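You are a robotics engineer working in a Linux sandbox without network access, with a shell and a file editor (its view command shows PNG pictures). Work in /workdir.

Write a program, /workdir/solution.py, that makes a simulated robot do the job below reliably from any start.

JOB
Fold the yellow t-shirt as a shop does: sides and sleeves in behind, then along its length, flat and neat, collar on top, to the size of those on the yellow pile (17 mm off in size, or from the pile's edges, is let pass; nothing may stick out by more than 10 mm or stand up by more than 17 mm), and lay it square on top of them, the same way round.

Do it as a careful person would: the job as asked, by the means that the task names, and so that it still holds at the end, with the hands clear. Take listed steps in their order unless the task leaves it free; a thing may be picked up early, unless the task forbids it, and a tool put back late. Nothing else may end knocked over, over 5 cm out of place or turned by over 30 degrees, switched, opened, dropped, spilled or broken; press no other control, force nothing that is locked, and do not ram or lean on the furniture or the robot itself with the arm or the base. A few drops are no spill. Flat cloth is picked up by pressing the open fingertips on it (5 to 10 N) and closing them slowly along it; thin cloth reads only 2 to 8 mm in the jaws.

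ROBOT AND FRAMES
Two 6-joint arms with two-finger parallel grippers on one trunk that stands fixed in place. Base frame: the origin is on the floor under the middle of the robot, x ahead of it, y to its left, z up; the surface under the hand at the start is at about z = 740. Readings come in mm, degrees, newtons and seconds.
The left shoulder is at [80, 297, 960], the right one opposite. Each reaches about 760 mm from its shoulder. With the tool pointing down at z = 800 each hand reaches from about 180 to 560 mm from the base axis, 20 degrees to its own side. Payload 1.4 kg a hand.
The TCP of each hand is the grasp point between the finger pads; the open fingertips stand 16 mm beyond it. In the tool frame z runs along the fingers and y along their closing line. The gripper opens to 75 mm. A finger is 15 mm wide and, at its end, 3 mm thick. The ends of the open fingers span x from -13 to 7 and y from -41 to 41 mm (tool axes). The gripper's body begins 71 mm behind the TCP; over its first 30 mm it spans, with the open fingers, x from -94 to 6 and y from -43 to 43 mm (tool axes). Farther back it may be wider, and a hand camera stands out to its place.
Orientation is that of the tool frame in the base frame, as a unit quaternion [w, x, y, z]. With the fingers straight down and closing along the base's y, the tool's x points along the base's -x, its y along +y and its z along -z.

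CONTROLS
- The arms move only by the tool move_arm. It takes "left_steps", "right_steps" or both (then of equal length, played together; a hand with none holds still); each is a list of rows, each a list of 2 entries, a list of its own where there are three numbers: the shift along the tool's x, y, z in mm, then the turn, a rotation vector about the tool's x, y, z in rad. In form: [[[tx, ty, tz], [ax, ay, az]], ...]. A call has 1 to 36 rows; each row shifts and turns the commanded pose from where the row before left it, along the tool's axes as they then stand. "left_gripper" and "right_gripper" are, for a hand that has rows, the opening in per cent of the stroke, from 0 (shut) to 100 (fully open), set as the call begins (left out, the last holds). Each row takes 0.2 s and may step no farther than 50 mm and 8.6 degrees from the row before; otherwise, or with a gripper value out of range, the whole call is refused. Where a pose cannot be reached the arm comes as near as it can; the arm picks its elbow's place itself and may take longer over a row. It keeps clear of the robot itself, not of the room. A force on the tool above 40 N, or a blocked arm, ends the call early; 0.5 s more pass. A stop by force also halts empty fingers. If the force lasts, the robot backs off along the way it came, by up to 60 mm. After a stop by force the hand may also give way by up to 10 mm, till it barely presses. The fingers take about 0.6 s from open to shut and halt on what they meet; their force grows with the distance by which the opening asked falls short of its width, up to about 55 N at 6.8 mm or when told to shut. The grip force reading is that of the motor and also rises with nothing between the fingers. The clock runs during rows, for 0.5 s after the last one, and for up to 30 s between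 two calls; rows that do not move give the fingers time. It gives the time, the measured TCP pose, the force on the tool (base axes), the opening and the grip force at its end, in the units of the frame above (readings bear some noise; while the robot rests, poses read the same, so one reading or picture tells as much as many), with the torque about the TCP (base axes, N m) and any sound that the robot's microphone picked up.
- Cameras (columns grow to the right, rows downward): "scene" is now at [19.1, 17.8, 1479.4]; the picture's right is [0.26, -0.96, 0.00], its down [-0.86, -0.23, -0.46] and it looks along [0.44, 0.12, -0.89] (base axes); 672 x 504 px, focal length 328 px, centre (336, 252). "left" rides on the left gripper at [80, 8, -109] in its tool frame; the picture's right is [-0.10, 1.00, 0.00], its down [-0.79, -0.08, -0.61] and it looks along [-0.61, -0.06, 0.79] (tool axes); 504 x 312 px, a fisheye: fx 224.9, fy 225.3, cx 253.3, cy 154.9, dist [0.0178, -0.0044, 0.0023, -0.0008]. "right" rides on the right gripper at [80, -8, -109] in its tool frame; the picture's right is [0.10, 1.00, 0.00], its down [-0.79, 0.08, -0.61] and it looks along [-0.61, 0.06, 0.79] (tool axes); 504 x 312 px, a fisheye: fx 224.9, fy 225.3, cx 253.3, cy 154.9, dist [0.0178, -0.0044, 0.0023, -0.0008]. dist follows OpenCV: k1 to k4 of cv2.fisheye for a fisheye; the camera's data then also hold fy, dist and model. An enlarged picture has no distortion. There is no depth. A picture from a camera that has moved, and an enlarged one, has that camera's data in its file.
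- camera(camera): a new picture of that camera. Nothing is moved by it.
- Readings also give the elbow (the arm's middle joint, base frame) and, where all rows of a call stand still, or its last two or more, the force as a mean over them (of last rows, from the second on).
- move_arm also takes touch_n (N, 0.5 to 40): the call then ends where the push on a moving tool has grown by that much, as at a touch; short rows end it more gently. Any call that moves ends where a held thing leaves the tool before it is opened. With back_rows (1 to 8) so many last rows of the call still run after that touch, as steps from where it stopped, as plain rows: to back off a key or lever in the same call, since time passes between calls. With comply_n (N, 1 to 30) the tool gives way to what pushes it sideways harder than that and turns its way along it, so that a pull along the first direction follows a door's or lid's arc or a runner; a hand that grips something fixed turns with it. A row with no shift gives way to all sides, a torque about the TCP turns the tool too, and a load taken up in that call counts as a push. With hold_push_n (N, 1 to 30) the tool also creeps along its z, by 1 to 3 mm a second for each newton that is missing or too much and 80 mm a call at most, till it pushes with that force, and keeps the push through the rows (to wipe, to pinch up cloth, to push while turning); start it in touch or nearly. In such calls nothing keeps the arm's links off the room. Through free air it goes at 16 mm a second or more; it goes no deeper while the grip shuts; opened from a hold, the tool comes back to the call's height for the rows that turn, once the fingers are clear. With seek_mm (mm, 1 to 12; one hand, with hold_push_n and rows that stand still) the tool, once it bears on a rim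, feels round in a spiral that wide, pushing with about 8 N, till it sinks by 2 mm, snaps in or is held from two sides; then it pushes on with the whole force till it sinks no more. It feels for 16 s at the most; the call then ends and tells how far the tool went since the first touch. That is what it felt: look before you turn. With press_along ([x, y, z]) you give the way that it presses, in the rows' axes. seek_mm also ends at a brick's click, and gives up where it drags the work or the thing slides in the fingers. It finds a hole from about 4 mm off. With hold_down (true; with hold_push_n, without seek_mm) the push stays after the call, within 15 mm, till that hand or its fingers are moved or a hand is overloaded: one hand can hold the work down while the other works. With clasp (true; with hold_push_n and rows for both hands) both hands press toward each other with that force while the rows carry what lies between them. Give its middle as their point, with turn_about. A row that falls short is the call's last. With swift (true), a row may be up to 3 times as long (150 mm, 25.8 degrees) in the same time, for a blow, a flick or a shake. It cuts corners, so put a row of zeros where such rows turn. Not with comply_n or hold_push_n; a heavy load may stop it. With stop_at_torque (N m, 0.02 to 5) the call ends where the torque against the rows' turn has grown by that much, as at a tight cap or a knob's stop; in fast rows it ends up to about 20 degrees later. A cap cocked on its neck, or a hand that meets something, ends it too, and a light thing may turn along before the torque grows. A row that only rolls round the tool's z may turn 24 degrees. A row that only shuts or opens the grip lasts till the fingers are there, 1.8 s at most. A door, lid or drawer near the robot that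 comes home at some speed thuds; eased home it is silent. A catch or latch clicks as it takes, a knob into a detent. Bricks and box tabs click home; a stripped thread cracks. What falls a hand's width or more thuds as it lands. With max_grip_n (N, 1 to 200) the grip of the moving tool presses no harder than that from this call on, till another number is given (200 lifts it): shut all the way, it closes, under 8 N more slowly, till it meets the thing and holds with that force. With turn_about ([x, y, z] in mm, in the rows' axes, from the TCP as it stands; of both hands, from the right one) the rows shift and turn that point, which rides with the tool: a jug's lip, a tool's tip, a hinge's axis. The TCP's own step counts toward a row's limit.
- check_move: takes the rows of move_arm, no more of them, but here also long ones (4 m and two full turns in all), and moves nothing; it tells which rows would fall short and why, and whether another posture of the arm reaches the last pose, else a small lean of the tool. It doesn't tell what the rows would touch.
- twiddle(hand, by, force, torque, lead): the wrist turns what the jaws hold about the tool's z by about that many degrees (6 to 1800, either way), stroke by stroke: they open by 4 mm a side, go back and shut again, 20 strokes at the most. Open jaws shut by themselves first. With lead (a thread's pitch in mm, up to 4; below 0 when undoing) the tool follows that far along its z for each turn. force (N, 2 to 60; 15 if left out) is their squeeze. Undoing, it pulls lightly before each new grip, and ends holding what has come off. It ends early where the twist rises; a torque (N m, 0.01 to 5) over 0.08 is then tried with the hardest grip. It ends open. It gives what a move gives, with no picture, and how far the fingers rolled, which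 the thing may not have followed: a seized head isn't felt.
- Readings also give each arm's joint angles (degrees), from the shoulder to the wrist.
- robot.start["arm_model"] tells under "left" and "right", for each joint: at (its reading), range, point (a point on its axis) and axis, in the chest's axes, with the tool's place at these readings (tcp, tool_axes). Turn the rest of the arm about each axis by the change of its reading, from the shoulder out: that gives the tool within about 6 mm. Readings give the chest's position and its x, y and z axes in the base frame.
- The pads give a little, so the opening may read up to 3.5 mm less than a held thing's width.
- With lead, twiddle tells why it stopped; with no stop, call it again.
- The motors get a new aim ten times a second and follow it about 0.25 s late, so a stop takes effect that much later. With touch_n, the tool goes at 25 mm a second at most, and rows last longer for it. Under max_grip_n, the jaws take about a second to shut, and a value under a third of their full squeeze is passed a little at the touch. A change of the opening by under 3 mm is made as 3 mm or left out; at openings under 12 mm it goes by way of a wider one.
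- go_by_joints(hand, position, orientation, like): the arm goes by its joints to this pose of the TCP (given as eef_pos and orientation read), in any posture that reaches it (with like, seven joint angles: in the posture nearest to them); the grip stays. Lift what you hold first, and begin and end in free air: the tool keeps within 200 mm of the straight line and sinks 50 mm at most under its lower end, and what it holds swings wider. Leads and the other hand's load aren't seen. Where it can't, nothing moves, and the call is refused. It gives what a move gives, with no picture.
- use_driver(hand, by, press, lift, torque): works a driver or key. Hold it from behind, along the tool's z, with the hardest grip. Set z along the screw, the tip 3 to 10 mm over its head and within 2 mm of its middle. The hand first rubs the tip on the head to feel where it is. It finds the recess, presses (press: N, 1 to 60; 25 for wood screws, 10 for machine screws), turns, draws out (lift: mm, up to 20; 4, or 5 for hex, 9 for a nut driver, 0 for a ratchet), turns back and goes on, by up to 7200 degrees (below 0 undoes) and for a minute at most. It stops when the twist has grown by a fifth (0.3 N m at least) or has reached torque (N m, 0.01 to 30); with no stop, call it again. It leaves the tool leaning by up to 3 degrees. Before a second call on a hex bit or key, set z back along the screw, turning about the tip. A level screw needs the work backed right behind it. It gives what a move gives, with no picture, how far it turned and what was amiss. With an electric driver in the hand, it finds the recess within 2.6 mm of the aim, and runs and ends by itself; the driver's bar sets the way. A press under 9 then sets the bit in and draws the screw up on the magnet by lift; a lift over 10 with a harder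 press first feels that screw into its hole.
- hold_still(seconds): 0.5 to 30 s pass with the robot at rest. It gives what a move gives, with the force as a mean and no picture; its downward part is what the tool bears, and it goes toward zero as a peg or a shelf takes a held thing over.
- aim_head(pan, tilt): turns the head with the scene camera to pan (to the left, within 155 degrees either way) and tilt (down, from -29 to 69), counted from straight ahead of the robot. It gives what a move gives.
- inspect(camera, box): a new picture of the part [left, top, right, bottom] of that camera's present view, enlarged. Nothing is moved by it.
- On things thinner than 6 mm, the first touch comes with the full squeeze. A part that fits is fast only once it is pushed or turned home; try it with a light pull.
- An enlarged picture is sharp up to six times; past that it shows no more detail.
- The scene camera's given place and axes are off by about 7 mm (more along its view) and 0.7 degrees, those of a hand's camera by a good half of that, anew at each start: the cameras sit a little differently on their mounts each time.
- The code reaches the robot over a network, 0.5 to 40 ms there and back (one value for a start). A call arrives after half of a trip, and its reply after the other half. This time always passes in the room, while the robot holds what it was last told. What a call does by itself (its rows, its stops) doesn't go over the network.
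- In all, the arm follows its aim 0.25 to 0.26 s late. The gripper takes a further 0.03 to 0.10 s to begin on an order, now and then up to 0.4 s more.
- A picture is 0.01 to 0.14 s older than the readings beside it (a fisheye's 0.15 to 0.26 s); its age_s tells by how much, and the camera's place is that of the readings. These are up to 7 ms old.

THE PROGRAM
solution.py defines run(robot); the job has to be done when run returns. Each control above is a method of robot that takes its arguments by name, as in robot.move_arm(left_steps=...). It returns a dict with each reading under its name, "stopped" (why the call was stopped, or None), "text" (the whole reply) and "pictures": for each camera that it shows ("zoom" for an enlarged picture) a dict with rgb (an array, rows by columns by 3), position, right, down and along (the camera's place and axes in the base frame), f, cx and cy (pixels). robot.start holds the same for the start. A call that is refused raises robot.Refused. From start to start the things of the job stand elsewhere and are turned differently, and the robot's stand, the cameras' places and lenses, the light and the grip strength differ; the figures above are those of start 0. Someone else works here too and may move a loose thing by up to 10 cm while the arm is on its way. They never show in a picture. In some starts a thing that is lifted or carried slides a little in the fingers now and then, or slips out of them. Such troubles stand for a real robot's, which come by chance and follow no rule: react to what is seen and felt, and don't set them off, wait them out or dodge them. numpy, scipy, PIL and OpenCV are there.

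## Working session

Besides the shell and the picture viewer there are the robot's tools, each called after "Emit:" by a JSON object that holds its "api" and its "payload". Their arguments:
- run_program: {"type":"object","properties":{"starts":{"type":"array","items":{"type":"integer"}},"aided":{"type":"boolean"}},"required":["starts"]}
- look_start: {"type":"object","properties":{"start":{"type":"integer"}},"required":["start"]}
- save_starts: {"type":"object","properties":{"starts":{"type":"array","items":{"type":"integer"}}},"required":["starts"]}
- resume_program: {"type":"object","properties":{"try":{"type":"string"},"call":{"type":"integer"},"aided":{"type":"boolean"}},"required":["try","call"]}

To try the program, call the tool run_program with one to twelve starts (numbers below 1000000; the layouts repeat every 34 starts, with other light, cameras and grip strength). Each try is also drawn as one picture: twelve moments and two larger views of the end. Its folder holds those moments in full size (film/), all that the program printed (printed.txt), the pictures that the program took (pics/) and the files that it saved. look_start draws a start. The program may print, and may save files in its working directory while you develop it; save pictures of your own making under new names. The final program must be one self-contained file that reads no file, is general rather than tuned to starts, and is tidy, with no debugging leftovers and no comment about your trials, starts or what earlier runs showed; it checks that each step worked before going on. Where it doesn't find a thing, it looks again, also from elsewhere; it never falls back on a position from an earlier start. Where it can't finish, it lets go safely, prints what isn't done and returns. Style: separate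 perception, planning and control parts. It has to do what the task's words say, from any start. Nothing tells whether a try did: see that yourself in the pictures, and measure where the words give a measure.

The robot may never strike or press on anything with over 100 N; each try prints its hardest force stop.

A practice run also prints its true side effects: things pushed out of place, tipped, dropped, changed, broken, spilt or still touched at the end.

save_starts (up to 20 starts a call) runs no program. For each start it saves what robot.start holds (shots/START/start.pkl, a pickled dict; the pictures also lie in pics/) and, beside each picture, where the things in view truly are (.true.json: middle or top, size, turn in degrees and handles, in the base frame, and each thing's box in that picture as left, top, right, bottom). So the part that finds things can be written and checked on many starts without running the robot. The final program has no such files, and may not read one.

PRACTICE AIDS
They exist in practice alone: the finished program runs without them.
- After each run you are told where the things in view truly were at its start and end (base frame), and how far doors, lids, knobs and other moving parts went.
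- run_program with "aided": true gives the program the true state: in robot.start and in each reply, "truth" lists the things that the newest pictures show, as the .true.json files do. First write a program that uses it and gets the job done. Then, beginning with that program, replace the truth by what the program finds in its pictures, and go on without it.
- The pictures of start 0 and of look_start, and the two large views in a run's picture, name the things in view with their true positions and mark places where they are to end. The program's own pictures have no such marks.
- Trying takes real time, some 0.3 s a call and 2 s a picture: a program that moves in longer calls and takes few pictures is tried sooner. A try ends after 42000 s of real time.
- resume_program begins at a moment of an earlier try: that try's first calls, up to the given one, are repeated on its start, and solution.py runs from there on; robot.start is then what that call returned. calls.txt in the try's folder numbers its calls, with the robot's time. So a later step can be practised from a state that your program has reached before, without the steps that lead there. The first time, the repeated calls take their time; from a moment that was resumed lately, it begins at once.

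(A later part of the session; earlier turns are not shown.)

```bash
cd /workdir/dev; cat head.py per.py per2.py
```

```text
import copy
from dataclasses import astuple, dataclass, replace

import cv2
import numpy as np
from scipy import ndimage
from scipy.optimize import least_squares
from scipy.spatial import cKDTree
from scipy.spatial.transform import Rotation as Rot

# ---------------------------------------------------------------- perception

TABLE_Z = 740.0
CLOTH_Z = 742.0


class Camera:
    """A picture with its lens and its pose in the base frame."""

    def __init__(self, picture):
        self.rgb = picture["rgb"]
        self.position = np.array(picture["position"], float)
        axes = np.array([picture["right"], picture["down"], picture["along"]], float).T
        self.axes = Rot.from_matrix(axes).as_matrix()
        self.focal = np.array([picture["f"], picture.get("fy", picture["f"])], float)
        self.centre = np.array([picture["cx"], picture["cy"]], float) - 0.5
        self.dist = np.array(picture["dist"]) if picture.get("model") == "fisheye" else None

    def moved(self, change, pivot=None):
        """The camera shifted by change[:3] (mm) and turned by change[3:] (rad) about the pivot."""
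        other = copy.copy(self)
        turn = Rot.from_rotvec(change[3:]).as_matrix()
        pivot = self.position if pivot is None else pivot
        other.position = pivot + turn @ (self.position - pivot) + change[:3]
        other.axes = turn @ self.axes
        return other

    def _bend(self, angle):
        return 1 + sum(k * angle ** (2 * i + 2) for i, k in enumerate(self.dist))

    def project(self, points):
        local = (np.asarray(points, float) - self.position) @ self.axes
        if self.dist is None:
            return self.centre + self.focal * local[..., :2] / local[..., 2:]
        radius = np.linalg.norm(local[..., :2], axis=-1, keepdims=True) + 1e-9
        angle = np.arctan2(radius, local[..., 2:])
        return self.centre + self.focal * local[..., :2] / radius * angle * self._bend(angle)

    def local_rays(self, pixels):
        flat = (np.asarray(pixels, float) - self.centre) / self.focal
        if self.dist is None:
            rays = np.concatenate([flat, np.ones_like(flat[..., :1])], -1)
            return rays / np.linalg.norm(rays, axis=-1, keepdims=True)
        radius = np.linalg.norm(flat, axis=-1, keepdims=True) + 1e-9
        angle = radius
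        for _ in range(5):
            angle = radius / self._bend(angle)
        return np.concatenate([flat / radius * np.sin(angle), np.cos(angle)], -1)

    def hit(self, local_rays, z):
        """Where rays meet the level plane at height z."""
        rays = local_rays @ self.axes.T
        return self.position[:2] + rays[..., :2] * (z - self.position[2]) / np.minimum(rays[..., 2:], -0.02)


def yellowness(rgb):
    """Green against blue with the tone curve undone, so that sun and shade read alike."""
    level = cv2.GaussianBlur(rgb.astype(np.float32), (0, 0), 0.8)
    light = np.log((level + 6) / (268 - level))
    return light[..., 1] - light[..., 2]


class Grid:
    """A view from above: rows run against x, columns against y."""

    def __init__(self, x_range=(60, 960), y_range=(-760, 700), cell=1.5):
        self.x1, self.y1, self.cell = x_range[1], y_range[1], cell
        self.xy = np.stack(np.meshgrid(np.arange(x_range[1], x_range[0], -cell),
                                       np.arange(y_range[1], y_range[0], -cell), indexing="ij"), -1)

    def index(self, xy):
        """(column, row) of base-frame points."""
        xy = np.asarray(xy, float)
        return np.stack([self.y1 - xy[..., 1], self.x1 - xy[..., 0]], -1) / self.cell

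    def point(self, index):
        index = np.asarray(index, float) * self.cell
        return np.stack([self.x1 - index[..., 1], self.y1 - index[..., 0]], -1)

    def render(self, camera, image, z):
        pixels = camera.project(np.dstack([self.xy, np.full(self.xy.shape[:2], z)])).astype(np.float32)
        return cv2.remap(image, pixels[..., 0], pixels[..., 1], cv2.INTER_LINEAR)

    def fill(self, polygon):
        mask = np.zeros(self.xy.shape[:2], np.uint8)
        cv2.fillPoly(mask, [np.round(self.index(polygon) * 16).astype(np.int32)], 1, shift=4)
        return mask

    def sample(self, image, xy):
        at = self.index(xy)
        return ndimage.map_coordinates(image, [at[..., 1], at[..., 0]], order=1, mode="nearest")

    def distance(self, mask):
        """Signed distance (mm) to the edge of the mask, below zero inside."""
        mask = mask.astype(np.uint8)
        outside = cv2.distanceTransform(1 - mask, cv2.DIST_L2, cv2.DIST_MASK_PRECISE)
        inside = cv2.distanceTransform(mask, cv2.DIST_L2, cv2.DIST_MASK_PRECISE)
        return cv2.GaussianBlur((outside - inside + mask - 0.5) * self.cell, (0, 0), 1.0)


def direction(degrees):
    return np.array([np.cos(np.radians(degrees)), np.sin(np.radians(degrees))])


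def bearing(way):
    return float(np.degrees(np.arctan2(way[1], way[0])))


class Frame:
    """A place on the table: u runs from hem to collar, v to the left of that."""

    def __init__(self, origin, angle):
        self.origin, self.angle = np.array(origin, float), float(angle)
        self.u, self.v = direction(angle), direction(angle + 90)

    def at(self, u, v):
        return self.origin + np.multiply.outer(u, self.u) + np.multiply.outer(v, self.v)

    def local(self, xy):
        return (np.asarray(xy) - self.origin) @ np.array([self.u, self.v]).T


# Half the outline of the flat shirt, (u, v) in mm from the middle of the hem.
HALF_OUTLINE = np.array([(0, 164.5), (259, 165), (261, 169), (251, 195), (252, 204), (330, 256), (339, 255),
                         (363, 216), (388, 170), (406, 127), (430, 65), (442, 53), (433, 42), (428, 22), (427, 0)])
OUTLINE = np.vstack([HALF_OUTLINE, HALF_OUTLINE[-2::-1] * (1, -1)])


def cloth_level(yellow, where):
    """The yellowness half way between the table's and the cloth's."""
    values = yellow[where]
    level = 0.8
    for _ in range(3):
        if (values > level).sum() < 50 or (values < level).sum() < 50:
            break
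        level = (np.median(values[values > level]) + np.median(values[values < level])) / 2
    return float(np.clip(level, 0.55, 1.15))


def edge_rays(camera):
    """Rays (camera axes) to the places where cloth meets table, leaving out the dark robot."""
    yellow = yellowness(camera.rgb)
    bright = cv2.GaussianBlur(camera.rgb.max(2).astype(np.float32), (0, 0), 0.8)
    level = cloth_level(yellow, bright > 70)
    cloth = yellow > level
    if not (cloth & (bright > 70)).any():
        return np.zeros((0, 3))
    dark = bright < 0.5 * np.percentile(bright[cloth & (bright > 70)], 25)
    usable = ~ndimage.binary_dilation(dark, iterations=4)
    pixels = []
    for axis, (a, b) in enumerate(((np.s_[:, :-1], np.s_[:, 1:]), (np.s_[:-1], np.s_[1:]))):
        rows, columns = np.nonzero((cloth[a] != cloth[b]) & usable[a])
        found = np.c_[columns, rows].astype(float)
        first, second = yellow[a][rows, columns], yellow[b][rows, columns]
        found[:, axis] += (level - first) / (second - first)
        pixels.append(found)
    return camera.local_rays(np.vstack(pixels))


def register(camera, grid, field, prior, pivot=None, z=CLOTH_Z):
    """Move the camera till the cloth edges that it sees lie on those of the distance field.

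    Returns the move, its covariance, and the share and number of edge points that then agree.
    """
    rays = edge_rays(camera)
    rays = rays[(rays @ camera.axes.T)[:, 2] < -0.15]
    rays = rays[np.abs(grid.sample(field, camera.hit(rays, z))) < 80]
    rays = rays[::max(1, len(rays) // 500)]
    change = np.zeros(6)
    if len(rays) < 30:
        return change, prior, 0.0, 0
    steps = np.diag([0.3] * 3 + [0.001] * 3)
    belief = np.linalg.inv(prior)
    for width in (40, 30, 20, 14, 10, 7, 5, 4, 3, 2.5, 2, 2, 2):
        gap = grid.sample(field, camera.moved(change, pivot).hit(rays, z))
        slope = np.array([(grid.sample(field, camera.moved(change + s, pivot).hit(rays, z)) - gap) / s.sum()
                          for s in steps]).T
        noise = np.maximum(np.linalg.norm(slope[:, 3:], axis=1) / camera.focal[0], 1.0)
        weight = 1 / (1 + (gap / noise / width) ** 2) ** 2 / noise ** 2 / (4 * width ** 2)
        normal = slope.T @ (weight[:, None] * slope) + belief
        change -= np.linalg.solve(normal, slope.T @ (weight * gap) + belief @ change)
    agree = np.abs(gap) < 2.5 * noise
    return change, np.linalg.inv(normal), float(agree.mean()), int(agree.sum())


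def fingertip_pixel(camera, expected):
    """The point of the dark finger near the expected pixel, or None where it doesn't stand out."""
    column, row = np.round(expected).astype(int)
    left, top = column - 24, row - 24
    window = cv2.GaussianBlur(camera.rgb.max(2).astype(np.float32), (0, 0), 0.7)[top:top + 60, left:left + 49]
    finger, ground = np.percentile(window[-15:], 10), np.percentile(window[:8], 10)
    if ground < 1.7 * finger + 10:
        return None
    labels, count = ndimage.label(window < (finger + ground) / 2)
    if not labels[-1].any():
        return None
    rows, columns = np.nonzero(labels == np.bincount(labels[-1])[1:].argmax() + 1)
    point = rows <= rows.min() + 2
    if rows.min() < 3 or point.sum() > 24:
        return None
    return np.array([columns[point].mean() + left, rows.min() + top])


class View:
    """What the scene camera shows of the table, seen from above."""

    def __init__(self, cameras, z=CLOTH_Z):
        self.grid, self.cameras = Grid(), cameras
        self.cloth = self.mask(z)

    def image(self, make, z):
        """One top view from all pictures; later, closer ones lie over earlier ones."""
        merged = None
        for camera in self.cameras:
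            layer = self.grid.render(camera, make(camera.rgb), z)
            seen = self.grid.render(camera, np.ones(camera.rgb.shape[:2], np.float32), z) > 0.999
            if merged is None:
                merged = layer
            merged[seen] = layer[seen]
        return merged

    def mask(self, z):
        """Yellow cloth, as if all of it lay at height z."""
        yellow = self.image(yellowness, z)
        colour = cv2.GaussianBlur(self.image(lambda rgb: rgb.astype(np.float32), z), (0, 0), 2)
        lit = colour.max(2) > 45
        mask = (yellow > cloth_level(yellow, lit)) & lit & (colour[..., 1] > 0.56 * colour[..., 0])
        return ndimage.binary_fill_holes(ndimage.binary_opening(mask, iterations=2))

    def blob(self, near, z=None):
        """The patch of cloth that covers most of the given polygon, or None."""
        labels, _ = ndimage.label(self.cloth if z is None else self.mask(z))
        counts = np.bincount(labels[self.grid.fill(near) > 0], minlength=2)[1:]
        return labels == counts.argmax() + 1 if counts.max() > 500 else None

    def contour(self, mask):
        contours, _ = cv2.findContours(mask.astype(np.uint8), cv2.RETR_EXTERNAL, cv2.CHAIN_APPROX_NONE)
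        return self.grid.point(max(contours, key=len)[:, 0])


def find_flat_shirt(view):
    """The frame of the spread-out shirt and the share of its outline that is seen, by template search."""
    grid, step = view.grid, 4
    coarse = cv2.resize(view.cloth.astype(np.float32), None, fx=1 / step, fy=1 / step, interpolation=cv2.INTER_AREA)
    size = 60
    coarse = cv2.copyMakeBorder(coarse, size, size, size, size, cv2.BORDER_CONSTANT) - 0.5
    best = (-np.inf,)
    for angle in range(-180, 180, 4):
        shape = Frame((0, 0), angle).at(OUTLINE[:, 0] - 220, OUTLINE[:, 1])
        body = np.zeros((2 * size + 1, 2 * size + 1), np.uint8)
        cv2.fillPoly(body, [np.round(size - shape[:, ::-1] / (grid.cell * step)).astype(np.int32)], 1)
        rim = cv2.dilate(body, np.ones((7, 7), np.uint8)) - body
        _, score, _, place = cv2.minMaxLoc(cv2.matchTemplate(coarse, body - rim.astype(np.float32), cv2.TM_CCORR))
        best = max(best, (score, angle, place))
    _, angle, place = best
    middle = grid.point((np.array(place) + 0.5) * step)
    return fit_outline(view, Frame(middle - 220 * direction(angle), angle), OUTLINE)


def fit_outline(view, frame, outline, mask=None):
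    """Shift and turn the frame till the outline lies on the cloth's edge; also gives the share that does."""
    field = view.grid.distance(view.cloth if mask is None else mask)
    points = along_outline(outline, 5)

    def gaps(x):
        return view.grid.sample(field, Frame(x[:2], x[2]).at(*points.T))

    x = np.r_[frame.origin, frame.angle]
    for width in (12, 4):
        x = least_squares(gaps, x, loss="cauchy", f_scale=width, x_scale=[1, 1, 0.2], diff_step=None).x
    return Frame(x[:2], x[2]), float((np.abs(gaps(x)) < 8).mean())


def patch(view, mask, frame, u_range=(-60, 520), v_range=(-300, 300)):
    """The mask resampled in the frame's own axes, a millimetre a cell, with the u and v of its rows and columns."""
    u, v = np.arange(*u_range, dtype=float), np.arange(*v_range, dtype=float)
    return view.grid.sample(mask.astype(np.float32), frame.at(*np.meshgrid(u, v, indexing="ij"))) > 0.5, u, v


def side_edge(view, mask, frame, side, u_range):
    """u and v along the cloth's left (side 1) or right (side -1) edge."""
    cells, u, v = patch(view, mask, frame, u_range)
    rows = cells.any(1)
    return u[rows], side * np.where(cells[rows], side * v, -np.inf).max(1)


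def end_edge(view, mask, frame, end, v_range):
    """v and u along the cloth's collar-side (end 1) or hem-side (end -1) edge."""
    cells, u, v = patch(view, mask, frame, v_range=v_range)
    columns = cells.any(0)
    return v[columns], end * np.where(cells[:, columns].T, end * u, -np.inf).max(1)


def line_fit(x, y):
    """Slope and offset of a line through the points, little swayed by bumps."""
    fit = np.polyfit(x, y, 1)
    for _ in range(5):
        fit = np.polyfit(x, y, 1, w=1 / np.hypot(1, (y - np.polyval(fit, x)) / 3))
    return fit


def square_up(view, mask, frame, length):
    """The frame moved onto a folded piece: u along its side edges, the origin in the middle of its near end."""
    for _ in range(2):
        left, right = (line_fit(*side_edge(view, mask, frame, side, (20, length - 45))) for side in (1, -1))
        slope, offset = (left + right) / 2
        frame = Frame(frame.at(0, offset), frame.angle + np.degrees(np.arctan(slope)))
        frame = Frame(frame.at(np.median(end_edge(view, mask, frame, -1, (-70, 70))[1]), 0), frame.angle)
    return frame


def along_outline(outline, spacing):
    return np.vstack([np.linspace(a, b, max(1, int(np.linalg.norm(b - a) / spacing)), endpoint=False)
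                      for a, b in zip(outline, np.roll(outline, -1, 0))])


def outward_normals(ring, reach):
    tangent = np.roll(ring, -reach, 0) - np.roll(ring, reach, 0)
    area = (ring[:, 0] * np.roll(ring[:, 1], -1) - ring[:, 1] * np.roll(ring[:, 0], -1)).sum()
    return np.sign(area) * tangent[:, ::-1] * (1, -1) / (np.linalg.norm(tangent, axis=1, keepdims=True) + 1e-9)


class Shape:
    """An outline bent smoothly onto the cloth's edge: tells where each point of the pattern has got to."""

    KNOTS = np.array([(u, v) for u in (0, 110, 220, 330, 440) for v in (-260, -130, 0, 130, 260)], float)
    FREEDOM = np.r_[40, 25, 25, [9] * len(KNOTS)]

    def __init__(self, edge, frame, outline):
        self.start, self.weights = frame, np.zeros((len(self.FREEDOM), 2))
        points, edge = along_outline(outline, 5), frame.local(edge)
        edge_normals, basis = outward_normals(edge, 4)[::3], self._basis(points)
        edge = edge[::3]
        for width in (30, 30, 20, 20, 14, 10, 10, 7, 7, 5, 5, 4, 4):
            bent = points + basis @ self.weights
            normals = outward_normals(bent, 1)
            ours, theirs = np.c_[bent, width * normals], np.c_[edge, width * edge_normals]
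            i = np.r_[np.arange(len(bent)), cKDTree(ours).query(theirs)[1]]
            j = np.r_[cKDTree(theirs).query(ours)[1], np.arange(len(edge))]
            gaps = np.linalg.norm(edge[j] - bent[i], axis=1)
            trust = 1 / (1 + (gaps / width) ** 2) / width
            ways = np.vstack([normals[i], 0.15 * normals[i, ::-1] * (1, -1)]) * np.tile(trust, 2)[:, None]
            rows = (np.tile(basis[i], (2, 1))[:, :, None] * ways[:, None]).reshape(len(ways), -1)
            wanted = (np.tile(edge[j] - points[i], (2, 1)) * ways).sum(1)
            self.weights = np.linalg.solve(rows.T @ rows + 4 * np.eye(rows.shape[1]), rows.T @ wanted).reshape(-1, 2)
        self.share = float((gaps < 8).mean())
        self.strain = float(np.abs(self.weights[1:]).max())
        middle = self.at(np.array([0.0, 430.0]), np.zeros(2))
        self.frame = Frame(middle[0], frame.angle + bearing(np.diff(frame.local(middle), axis=0)[0]))

    def _basis(self, points):
        bumps = np.exp(-((points[..., None, :] - self.KNOTS) ** 2).sum(-1) / (2 * 110 ** 2))
        return np.concatenate([np.ones_like(points[..., :1]), (points - (220, 0)) / 200, bumps], -1) * self.FREEDOM

    def at(self, u, v):
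        points = np.stack([u, v], -1).astype(float)
        return self.start.at(*(points + self._basis(points) @ self.weights).T)

PILE_LENGTH, PILE_WIDTH, PILE_Z = 229.0, 189.0, 773.0
# Half the outline of a folded shirt, (u, v) in mm from the middle of its fold.
HALF_FOLDED = np.array([(0, 0), (1, 50), (9, 85), (25, 91), (200, 91), (204, 88), (213, 62), (221, 50), (214, 38), (210, 0)])
FOLDED = np.vstack([HALF_FOLDED, HALF_FOLDED[-2:0:-1] * (1, -1)])


def centred(middle, angle, length):
    return Frame(np.asarray(middle, float) - length / 2 * direction(angle), angle)


def match_outline(grid, evidence, outline, angles):
    """The frame in which the outline holds most of the evidence and has least of it around."""
    step, size, middle = 4, 60, outline[:, 0].max() / 2
    coarse = cv2.resize(evidence.astype(np.float32), None, fx=1 / step, fy=1 / step, interpolation=cv2.INTER_AREA)
    coarse = cv2.copyMakeBorder(coarse, size, size, size, size, cv2.BORDER_CONSTANT, value=-0.5)
    best = (-np.inf,)
    for angle in angles:
        shape = Frame((0, 0), angle).at(outline[:, 0] - middle, outline[:, 1])
        body = np.zeros((2 * size + 1, 2 * size + 1), np.uint8)
        cv2.fillPoly(body, [np.round(size - shape[:, ::-1] / (grid.cell * step)).astype(np.int32)], 1)
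        rim = cv2.dilate(body, np.ones((7, 7), np.uint8)) - body
        _, score, _, place = cv2.minMaxLoc(cv2.matchTemplate(coarse, body - rim.astype(np.float32), cv2.TM_CCORR))
        best = max(best, (score, angle, place))
    _, angle, place = best
    return centred(grid.point((np.array(place) + 0.5) * step), angle, 2 * middle)


def seen_at(camera, xy, z, plane):
    """Where points at height z appear in a top view that is drawn for the height of the plane."""
    foot, height = camera.position[:2], camera.position[2]
    return foot + (xy - foot) * (height - plane) / (height - z)


def find_pile(view, shirt):
    """The frame of the pile's top shirt and the share of its outline that is seen; the shirt's polygon is left out."""
    grid, camera, top = view.grid, view.cameras[-1], PILE_Z - 5
    mask = view.mask(top)
    unknown = cv2.dilate(grid.fill(seen_at(camera, shirt, CLOTH_Z, top)), np.ones((9, 9), np.uint8)) > 0
    unknown |= grid.fill(seen_at(camera, PLATE_TOP, PLATE[1, 2], top)) > 0
    frame = match_outline(grid, np.where(unknown, -0.1, mask - 0.5), FOLDED, range(-90, 90, 4))
    field, points = grid.distance(mask & ~unknown), along_outline(FOLDED, 4)
    facing = ((camera.position[:2] - frame.at(*points.T)) * (outward_normals(points, 3) @ [frame.u, frame.v])).sum(1) > 0
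    clear = grid.sample(grid.distance(unknown), frame.at(*points.T)) > 20

    def gaps(x):
        edge = Frame(x[:2], x[2]).at(*points.T)
        edge[facing] = seen_at(camera, edge[facing], TABLE_Z + 4, top)
        return (grid.sample(field, edge) * np.where(facing, 0.3, 1.0))[clear]

    x = np.r_[frame.origin, frame.angle]
    for width in (12, 3):
        x = least_squares(gaps, x, loss="cauchy", f_scale=width, x_scale=[1, 1, 0.4]).x
    return Frame(x[:2], x[2]), float((np.abs(gaps(x)) < 6).mean())


PLATE_TOP = np.array([(-120, -415), (163, -415), (163, 415), (-120, 415)], float)
```

```bash
cd /workdir/dev; cat kin.py ctl.py dbg.py
```

```text
# ---------------------------------------------------------------- kinematics

HANDS = ("left", "right")
OTHER = {"left": "right", "right": "left"}
UP = np.array([0.0, 0.0, 1.0])
TIP = np.array([-2.0, 0.0, 16.0])          # middle of the fingers' ends, tool axes
TIP_HALF_WIDTH = 8.0
PLATE = np.array([[-120.0, -415.0, 820.0], [163.0, 415.0, 882.0]])      # the slab that carries the arms
JOINT_LIMITS = np.radians([[-130, 130], [-60, 105], [34, 152], [-78, 78], [12, 168], [-110, 110]])
# Balls (link, x, y, z, radius) that hold an arm: upper arm, forearm, wrist and hand, each in its own axes.
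ARM_BALLS = np.array([[0, 0, 0, 0, 50], [0, 65, 0, 2, 44], [0, 132, 0, 0, 50], [0, 201, 0, 0, 48], [0, 280, 0, 2, 60],
                      [1, 61, 0, 26, 46], [1, 31, 0, 58, 85], [1, 115, 0, 10, 40], [1, 162, 0, 0, 30],
                      [1, 211, 0, 18, 42], [1, 250, 0, -22, 39], [2, 14, 0, -2, 49], [2, 96, 0, 24, 35],
                      [3, 85, 0, -118, 18], [3, 40, 0, -115, 10], [3, -85, 53, -64, 15], [3, -85, -53, -64, 15],
                      [3, -46, 0, -159, 32], [3, -44, 0, -100, 35], [3, -15, 45, -48, 15], [3, -15, -45, -48, 15],
                      [3, -3, 30, 0, 10], [3, -3, -30, 0, 10]])
ARM_GAP = 38.0
# Balls (x, y, z, radius; tool axes) round the camera, the gripper's body and the wrist.
HAND_BALLS = np.array([[80, 0, -109, 27], [40, 0, -115, 12], [-88, 37, -80, 10], [-88, -37, -80, 10],
                       [0, 37, -80, 10], [0, -37, -80, 10], [-44, 0, -140, 45], [-44, 0, -205, 52],
                       [-3, 25, 0, 24], [-3, -25, 0, 24]], float)


def turn_matrix(axis, angle):
    return cv2.Rodrigues(np.asarray(axis, float) * angle)[0]


def quaternion_matrix(q):
    return Rot.from_quat([q[1], q[2], q[3], q[0]]).as_matrix()


def cross(a, b):
    return a[..., [1, 2, 0]] * b[..., [2, 0, 1]] - a[..., [2, 0, 1]] * b[..., [1, 2, 0]]


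def ball_gaps(a, b):
    return np.linalg.norm(a[:, None] - b[None], axis=2) - ARM_BALLS[:, 4, None] - ARM_BALLS[:, 4]


@dataclass
class Goal:
    """Where the fingertips are to be, and how the hand should stand (degrees).

    The jaws close across the heading. Lean points the fingers along the heading, tilt points them to its left.
    Slack 0 holds tilt and heading fast, slack 1 lets them yield to the reach; the lean always yields.
    """
    tip: np.ndarray
    heading: float
    lean: float = 0.0
    tilt: float = 0.0
    slack: float = 0.0
    floor: float = TABLE_Z

    def toward(self, other, share):
        return Goal(*(a + (b - a) * share for a, b in zip(astuple(self), astuple(other))))

    def but(self, shift=(0, 0, 0), **changes):
        return replace(self, tip=self.tip + np.asarray(shift, float), **changes)


class Chain:
    """One arm's joints and links."""

    JOINTS = [0, 1, 3, 4, 5, 6]

    def __init__(self, start, hand):
        model = start["arm_model"][hand]
        chest_axes, chest = np.array(start["chest axes"]), np.array(start["chest position"])
        self.zero = np.radians(np.array(model["at"])[self.JOINTS])
        self.points = np.array(model["point"])[self.JOINTS] @ chest_axes + chest
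        axes = np.array(model["axis"])[self.JOINTS] @ chest_axes
        self.axes = axes / np.linalg.norm(axes, axis=1, keepdims=True)
        self.tcp = np.array(start[hand + "_eef_pos"], float)
        self.tool = quaternion_matrix(start[hand + "_orientation"])
        self.shift, self.offsets = np.zeros(3), np.zeros(6)
        self.side = 1 if hand == "left" else -1

    def forward(self, q, shift=0.0):
        """TCP, tool axes, and a point on and the axis of each joint."""
        turn, place, points, axes = np.eye(3), np.zeros(3) + shift, [], []
        for axis, point, angle in zip(self.axes, self.points, q - self.zero):
            points.append(turn @ point + place)
            axes.append(turn @ axis)
            turn = turn @ turn_matrix(axis, angle)
            place = points[-1] - turn @ point
        return turn @ self.tcp + place, turn @ self.tool, np.array(points), np.array(axes)

    def tip(self, q):
        tcp, tool, _, _ = self.forward(q, self.shift)
        return tcp + tool @ TIP - UP * TIP_HALF_WIDTH * abs(tool[2, 0])

    def goal(self, q, near_heading):
        """The goal that this posture fulfils."""
        tool = self.forward(q)[1]
        heading = np.degrees(np.arctan2(-tool[0, 1], tool[1, 1]))
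        heading = near_heading + (heading - near_heading + 180) % 360 - 180
        return Goal(self.tip(q), heading, np.degrees(np.arctan2(-tool[2, 0], -tool[2, 2])),
                    np.degrees(np.arcsin(tool[2, 1])))

    def balls(self, q):
        """Centres of the ARM_BALLS, as the robot itself reckons them."""
        tcp, tool, points, axes = self.forward(q - self.offsets)
        along = np.diff(points[1:5], axis=0)
        along /= np.linalg.norm(along, axis=1, keepdims=True)
        frames = np.r_[np.stack([along, np.tile(axes[1], (3, 1)), cross(along, axes[1])], -1), [tool]]
        link = ARM_BALLS[:, 0]
        return np.r_[points[1:4], [tcp]][link] + np.einsum("kij,kj->ki", frames[link], ARM_BALLS[:, 1:4])

    def _errors(self, q, goal, other):
        """Weighted misses of the goal, of the joint limits and of the clearances, and their slopes."""
        tcp, tool, points, axes = self.forward(q, self.shift)
        ahead, left = np.r_[direction(goal.heading), 0], np.r_[direction(goal.heading + 90), 0]
        end = tcp + tool @ TIP
        misses = [(end - UP * TIP_HALF_WIDTH * abs(tool[2, 0]) - goal.tip) / 0.3]
        slopes = [cross(axes, end - points).T / 0.3]
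        tilt, lean = np.radians(goal.tilt), np.radians(goal.lean)
        upright = UP * np.cos(tilt) - left * np.sin(tilt)
        beside = ahead * np.cos(lean) + upright * np.sin(lean)
        for axis, normal, give in ((tool[:, 1], upright, 0.7 + 14 * goal.slack), (tool[:, 1], ahead, 3 + 12 * goal.slack),
                                   (tool[:, 2], beside, 15)):
            misses.append([axis @ normal / np.radians(give)])
            slopes.append([cross(axes, axis) @ normal / np.radians(give)])
        beyond = q - np.clip(q, *JOINT_LIMITS.T)
        misses.append(beyond / 0.005)
        slopes.append(np.diag(beyond != 0) / 0.005)
        centres = tcp + HAND_BALLS[:, :3] @ tool.T
        off_plate = centres - np.clip(centres, *PLATE)
        off_plate[~off_plate.any(1)] = (1e-3, 0, 0)
        span = np.linalg.norm(off_plate, axis=1)
        for centre, (_, _, z, radius), offset, gap in zip(centres, HAND_BALLS, off_plate, span):
            over_floor = centre[2] - goal.floor - radius - 10 if z < 0 else 0.0
            for room, way in ((over_floor, UP), (gap - radius - 20, offset / gap)):
                if room < 0:
                    misses.append([room])
                    slopes.append([cross(axes, centre - points) @ way])
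        if other is not None:
            own = self.balls(q)
            gaps = ball_gaps(own, other)
            for i in np.nonzero(gaps.min(1) < ARM_GAP)[0]:
                way = own[i] - other[gaps[i].argmin()]
                moving = np.arange(6) < (2, 3, 4, 6)[ARM_BALLS[i, 0]]
                misses.append([(gaps[i].min() - ARM_GAP) / 2])
                slopes.append([cross(axes, own[i] - points) @ way / np.linalg.norm(way) * moving / 2])
        return np.concatenate(misses), np.vstack(slopes)

    def guess(self, goal):
        """A rough posture for the goal."""
        base = self.points[0]
        toward = bearing(goal.tip - base)
        roll = (goal.heading - toward + 180) % 360 - 180
        return np.radians([toward * np.sign(self.axes[0, 2]), 35, 95, 40, 90, np.clip(roll, -105, 105) * self.side])

    def solve(self, goal, q=None, other=None):
        """The posture that best meets the goal clear of the other arm's balls, and its miss (under 10 is good)."""
        q = self.guess(goal) if q is None else q
        misses, slopes = self._errors(q, goal, other)
        damping = 30.0
        for _ in range(60):
            step = -np.linalg.solve(slopes.T @ slopes + damping * np.eye(6), slopes.T @ misses)
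            step *= min(1.0, 0.15 / (np.abs(step).max() + 1e-12))
            q = q + step
            misses, slopes = self._errors(q, goal, other)
            if np.abs(step).max() < 3e-4:
                break
            damping *= 1.12
        return q, float(misses @ misses)


def solve_both(chains, goals, postures):
    """Postures for the hands that have goals, clear of each other; the worst miss; and the gap between the arms."""
    postures, misses = dict(postures), {}
    for hand, goal in goals.items():
        postures[hand], misses[hand] = chains[hand].solve(goal, postures.get(hand))
    for _ in range(4):
        balls = {hand: chains[hand].balls(postures[hand]) for hand in HANDS}
        gap = ball_gaps(*balls.values()).min()
        if gap > ARM_GAP - 4:
            break
        for hand, goal in goals.items():
            free = postures[hand]
            best, misses[hand] = chains[hand].solve(goal, free, balls[OTHER[hand]])
            postures[hand] = best if len(goals) == 1 or _ > 0 or hand != next(iter(goals)) else (best + free) / 2
            balls[hand] = chains[hand].balls(postures[hand])
    return postures, max(misses.values()), float(ball_gaps(*balls.values()).min())

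# ---------------------------------------------------------------- control

FRICTION = np.radians([0.33, 1.0, 1.15, 1.85, 1.2, 1.5])     # how far each joint trails its command
FINGER_POINT = np.array([5.5, 2.5, 16.0])                     # the finger's point as the hand camera sees it, jaws shut
ROW_MM, ROW_RAD = 48.0, np.radians(8.3)
STROKE = 75.0


class Arm:
    """One arm: what it was told, what it reads, and what the pictures say about its true place."""

    def __init__(self, start, hand):
        self.hand, self.chain = hand, Chain(start, hand)
        # joint offsets (6), base shift (2), camera shift (3) and turn (3) on its mount
        self.errors = np.zeros(14)
        self.doubt = np.diag(np.r_[np.radians([0.9, 1.5, 1.5, 2.2, 1.6, 2.3]), 6, 6, 4, 4, 5, [0.006] * 3] ** 2)
        self.seen_at = None
        self.read(start)
        self.command, self.lead, self.goal = self.pose, np.zeros(6), self.chain.goal(self.q, 0.0)

    def read(self, reply):
        self.joints = np.radians(np.array(reply[self.hand + "_joint angles"])[Chain.JOINTS])
        self.pose = np.array(reply[self.hand + "_eef_pos"]), quaternion_matrix(reply[self.hand + "_orientation"])
        self.force = np.array(reply[self.hand + "_contact_force"])
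        self.opening = reply[self.hand + "_opening"]

    @property
    def q(self):
        """The joints as they truly stand."""
        return self.joints + self.errors[:6]

    @property
    def tip(self):
        return self.chain.tip(self.q)

    def friction(self, q):
        """The friction grows at the shoulder with the reach."""
        reach = np.linalg.norm((self.chain.tip(q) - self.chain.points[0])[:2])
        return FRICTION * np.r_[1, 1 + 0.0027 * max(reach - 200, 0), 1 + 0.0004 * max(reach - 200, 0), 1, 1, 1]

    def commands(self, postures):
        """Poses to command so that the joints, for all their friction, pass through these true postures."""
        now, lead, poses, told = self.q, self.lead, [], []
        for q in postures:
            way, band = q - now, self.friction(q)
            moves = np.abs(way) > np.radians(0.13)
            keeps = (lead * way > 0) & (np.abs(lead) > 0.6 * band) & (np.abs(lead) < 1.6 * band) & (len(postures) <= 4)
            lead = np.where(moves & ~keeps, np.sign(way) * band, lead)
            now = np.where(moves, q, now)
            told.append(now - self.errors[:6] + lead)
            poses.append(self.chain.forward(told[-1])[:2])
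        return poses, told

    def halted(self):
        """A stop has made the measured pose the commanded one."""
        self.command, self.lead = self.pose, np.zeros(6)
        self.goal = replace(self.chain.goal(self.q, self.goal.heading), slack=self.goal.slack)

    def _camera_at(self, camera, errors):
        """The hand camera's true pose if the arm had these errors."""
        read_tcp, read_tool, _, _ = self.chain.forward(self.joints)
        tcp, tool, _, _ = self.chain.forward(self.joints + errors[:6], np.r_[errors[6:8], 0])
        true = copy.copy(camera)
        true.position = tcp + tool @ (read_tool.T @ (camera.position - read_tcp) + errors[8:11])
        true.axes = tool @ Rot.from_rotvec(errors[11:]).as_matrix() @ read_tool.T @ camera.axes
        return true

    def true_camera(self, camera):
        return self._camera_at(camera, self.errors)

    def _slopes(self, measure):
        steps = np.diag(np.sqrt(np.diag(self.doubt)) * 0.01)
        here = measure(self.errors)
        return here, np.array([(measure(self.errors + s) - here) / s.sum() for s in steps]).T

    def _accept(self, errors, doubt):
        self.errors, self.doubt = errors, (doubt + doubt.T) / 2
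        self.chain.shift, self.chain.offsets = np.r_[errors[6:8], 0], errors[:6]

    def learn_fingers(self, camera):
        """Where the camera sits on its mount, from where it sees the empty fingers' points."""
        for side in (-1, 1):
            point = (FINGER_POINT + (0, self.opening / 2, 0)) * (1, side, 1)

            def pixel(errors):
                tcp, tool, _, _ = self.chain.forward(self.joints + errors[:6], np.r_[errors[6:8], 0])
                return self._camera_at(camera, errors).project(tcp + tool @ point)

            expected, slopes = self._slopes(pixel)
            seen = fingertip_pixel(camera, expected)
            spread = slopes @ self.doubt @ slopes.T + 1.5 ** 2 * np.eye(2)
            if seen is not None and (seen - expected) @ np.linalg.solve(spread, seen - expected) < 14:
                gain = self.doubt @ slopes.T @ np.linalg.inv(spread)
                self._accept(self.errors + gain @ (seen - expected), self.doubt - gain @ slopes @ self.doubt)

    def learn_touch(self, z):
        """The fingertips rest on something at height z."""
        def height(errors):
            return self.chain.tip(self.joints + errors[:6])[2:]

        expected, slopes = self._slopes(height)
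        spread = slopes @ self.doubt @ slopes.T + 1.5 ** 2
        gain = self.doubt @ slopes.T / spread
        note(f"  {self.hand} touch: off {expected[0] - z:.1f} sd {np.sqrt(spread[0, 0]):.1f}")
        self._accept(self.errors + gain @ (z - expected), self.doubt - gain @ slopes @ self.doubt)

    def learn_place(self, camera, grid, field, z=CLOTH_Z):
        """Where the arm truly is, from cloth edges that the scene camera has mapped. False if they don't match."""
        if self.seen_at is not None:
            moved = min(np.abs(self.joints - self.seen_at).max() / 0.4, 1.0)
            self.doubt[:6, :6] += np.eye(6) * np.radians(0.08 + 0.25 * moved) ** 2
        self.seen_at = self.joints
        pivot, true = self.tip, self.true_camera(camera)

        def move(errors):
            other = self._camera_at(camera, errors)
            turn = other.axes @ true.axes.T
            return np.r_[other.position - pivot - turn @ (true.position - pivot), Rot.from_matrix(turn).as_rotvec()]

        _, slopes = self._slopes(move)
        prior = slopes @ self.doubt @ slopes.T
        change, posterior, share, count = register(true, grid, field, prior, pivot, z)
        surprise = change @ np.linalg.solve(prior, change)
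        note(f"  {self.hand} sees: change {change[:3].round(1)} {np.degrees(change[3:]).round(1)} share {share:.2f} n {count} surprise {surprise:.0f}")
        if share < 0.45 or count < 80 or surprise > 70:
            return False
        gain = self.doubt @ slopes.T @ np.linalg.inv(prior)
        self._accept(self.errors + gain @ change, self.doubt - gain @ (prior - posterior) @ gain.T)
        return True


class Motion:
    """Moves both arms together along planned postures."""

    def __init__(self, robot):
        self.robot = robot
        self.arms = {hand: Arm(robot.start, hand) for hand in HANDS}
        self.chains = {hand: arm.chain for hand, arm in self.arms.items()}
        self.stopped = None

    def _read(self, reply):
        for arm in self.arms.values():
            arm.read(reply)
        self.reply = reply

    def _call(self, rows, opening=None, **options):
        for hand in rows:
            options[hand + "_steps"] = rows[hand]
            if opening is not None:
                options[hand + "_gripper"] = 100 * opening / STROKE
        self._read(self.robot.move_arm(**options))
        self.stopped = self.reply["stopped"]
        if self.stopped:
            note(f"  STOP {self.stopped}")
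            for hand in rows:
                self.arms[hand].halted()

    def _find_command(self, hands):
        """After a row fell short the commanded pose is unknown; a stop at the slightest push makes it the measured one."""
        for way in (1, -1, 1):
            self._call({hand: [[(self.arms[hand].pose[1].T @ UP * way * 6).tolist(), [0, 0, 0]]] * 3 for hand in hands},
                       touch_n=0.5)
            if self.stopped:
                return
        for hand in hands:
            self.arms[hand].halted()

    def follow(self, postures, opening=None, rest=0):
        """Play lists of true postures, one a row; opening is in mm. Gives the reason if it ended early."""
        count = max(len(way) for way in postures.values()) + rest
        plans = {hand: self.arms[hand].commands(list(way) + [way[-1]] * (count - len(way))) for hand, way in postures.items()}
        rows, last = [], {hand: self.arms[hand].command for hand in plans}
        for i in range(count):
            steps = {hand: (poses[i][0] - last[hand][0], Rot.from_matrix(last[hand][1].T @ poses[i][1]).as_rotvec())
                     for hand, (poses, _) in plans.items()}
            parts = int(max(max(np.linalg.norm(s) / ROW_MM, np.linalg.norm(t) / ROW_RAD) for s, t in steps.values())) + 1
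            for _ in range(parts):
                row = {}
                for hand, (shift, turn) in steps.items():
                    place, tool = last[hand]
                    last[hand] = place + shift / parts, tool @ Rot.from_rotvec(turn / parts).as_matrix()
                    row[hand] = [(tool.T @ shift / parts).tolist(), (turn / parts).tolist()], last[hand], plans[hand][1][i]
                rows.append(row)
        for first in range(0, len(rows), 36):
            chunk = rows[first:first + 36]
            self._call({hand: [row[hand][0] for row in chunk] for hand in plans}, opening)
            reason = self.stopped or next((text for key, text in self.reply.items() if "hand out of reach" in key), None)
            if reason:
                if not self.stopped:
                    note(f"  SHORT {[k[:5] for k in self.reply if 'out of reach' in k]} {reason}")
                    self._find_command(plans)
                return reason
            for hand in plans:
                _, self.arms[hand].command, told = chunk[-1][hand]
                self.arms[hand].lead = told - self.arms[hand].joints
        return None

    def postures(self):
        return {hand: arm.q for hand, arm in self.arms.items()}

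    def glide(self, route, step=25.0, opening=None, rest=0):
        """Move the fingertips through a list of {hand: goal}, in straight lines of `step` mm a row."""
        postures, now = {hand: [] for hand in route[0]}, self.postures()
        for ends in route:
            starts = {hand: self.arms[hand].goal for hand in ends}
            length = max(max(np.linalg.norm(ends[h].tip - starts[h].tip) / step,
                             np.abs(np.subtract(astuple(ends[h])[1:4], astuple(starts[h])[1:4])).max() / 6) for h in ends)
            count = max(1, int(np.ceil(length - 0.05)))
            for i in range(1, count + 1):
                now, miss, gap = solve_both(self.chains, {h: starts[h].toward(ends[h], i / count) for h in ends}, now)
                for hand in ends:
                    postures[hand].append(now[hand])
            if miss > 15 or gap < 30: note(f"  hard goal miss {miss:.0f} gap {gap:.0f} " + " ".join(f"{h[0]} {ends[h].tip.round()} q {np.degrees(now[h]).round()}" for h in ends))
            for hand in ends:
                self.arms[hand].goal = ends[hand]
        return self.follow(postures, opening, rest)

    def clearance(self, postures):
        """The least gap between the two arms in these postures."""
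        return ball_gaps(*(arm.chain.balls(postures.get(hand, arm.q)) for hand, arm in self.arms.items())).min()

    def travel(self, goals, opening=None):
        """Swing to the goals together, or one arm after the other where that keeps them farther apart."""
        ends, _, _ = solve_both(self.chains, goals, {h: q for h, q in self.postures().items() if h not in goals})

        def gap(order):
            at, least = {}, 40.0
            for hands in order:
                for share in np.linspace(0.1, 1, 10):
                    at.update({h: self.arms[h].q + share * (ends[h] - self.arms[h].q) for h in hands})
                    least = min(least, self.clearance(at))
            return least - 5 * len(order)

        order = max([[tuple(goals)]] + ([[("left",), ("right",)], [("right",), ("left",)]] if len(goals) > 1 else []), key=gap)
        if gap(order) < 25: note(f"  travel {order} gap {gap(order):.0f}")
        for hands in order:
            reason = self.swing({hand: ends[hand] for hand in hands}, opening)
            if reason:
                return reason
            for hand in hands:
                self.arms[hand].goal = goals[hand]
        return None

    def swing(self, ends, opening=None, clear=850.0):
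        """Go by the joints to these postures, with the empty fingertips kept high on the way."""
        count = 2
        for hand, end in ends.items():
            arm = self.arms[hand]
            poses = [arm.chain.forward(q)[:2] for q in np.linspace(arm.q, end, 9)]
            count = max(count, *(8 * max(np.linalg.norm(b[0] - a[0]) / 40, Rot.from_matrix(a[1].T @ b[1]).magnitude() / 0.125)
                                 for a, b in zip(poses, poses[1:])))
        count, postures = int(np.ceil(count)), {}
        for hand, end in ends.items():
            arm, way = self.arms[hand], []
            heights = arm.tip[2], arm.chain.tip(end)[2]
            for i, q in enumerate(np.linspace(arm.q, end, count + 1)[1:-1], 1):
                goal = arm.chain.goal(q, 0.0)
                height = min(clear, heights[0] + 25 * i, heights[1] + 25 * (count - i))
                way.append(arm.chain.solve(goal.but(UP * max(height - goal.tip[2], 0), slack=0.3), q)[0])
            postures[hand] = way + [end]
        return self.follow(postures, opening)

    def grip(self, hands, opening, **options):
        """Set the jaws and leave the arms as they are."""
        self._call({hand: [[[0, 0, 0], [0, 0, 0]]] for hand in hands}, opening, **options)
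        return self.stopped

import os, time, pickle, json
_T0 = time.time()
START = int(os.getcwd().split("start")[-1].split("_")[0]) if "start" in os.path.basename(os.getcwd()) else 0
VAR = START // 34
np.set_printoptions(precision=1, suppress=True, linewidth=170)
def note(text):
    with open("log.txt", "a") as f: f.write(text + "\n")
def state(m, tag, hands=("left", "right")):
    s = f"[{tag}] t={m.reply['t']:.1f} real={time.time()-_T0:.0f} gap={m.clearance({}):.0f}"
    for h in hands:
        a = m.arms[h]; g = a.chain.goal(a.q, a.goal.heading)
        s += f"\n    {h[0]} tip={a.tip.round(1)} e={(a.tip-a.goal.tip).round(1)} h/l/t={g.heading:.0f}/{g.lean:.0f}/{g.tilt:.0f} F={a.force} o={a.opening}"
    note(s)
def keep(name, view, frame, polys=(), z=745, u=(-60, 500), v=(-280, 280)):
    U, V = np.meshgrid(np.arange(u[1], u[0], -1.0), np.arange(v[1], v[0], -1.0), indexing="ij")
    px = view.cameras[-1].project(np.dstack([frame.at(U, V), np.full(U.shape, z)])).astype(np.float32)
    im = cv2.remap(view.cameras[-1].rgb, px[..., 0], px[..., 1], cv2.INTER_LINEAR)
    for poly in polys:
        l = frame.local(poly)
        for a, b in zip(l, np.roll(l, -1, 0)):
            for p in np.linspace(a, b, max(2, int(np.linalg.norm(a - b) / 6))): cv2.circle(im, (int(round(v[1] - p[1])), int(round(u[1] - p[0]))), 1, (0, 0, 255), -1)
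    cv2.imwrite(f"top_{name}.png", im[..., ::-1])
def rect(frame, u0, u1, half=94.5): return frame.at(np.array([u0, u0, u1, u1], float), np.array([half, -half, -half, half]))
```

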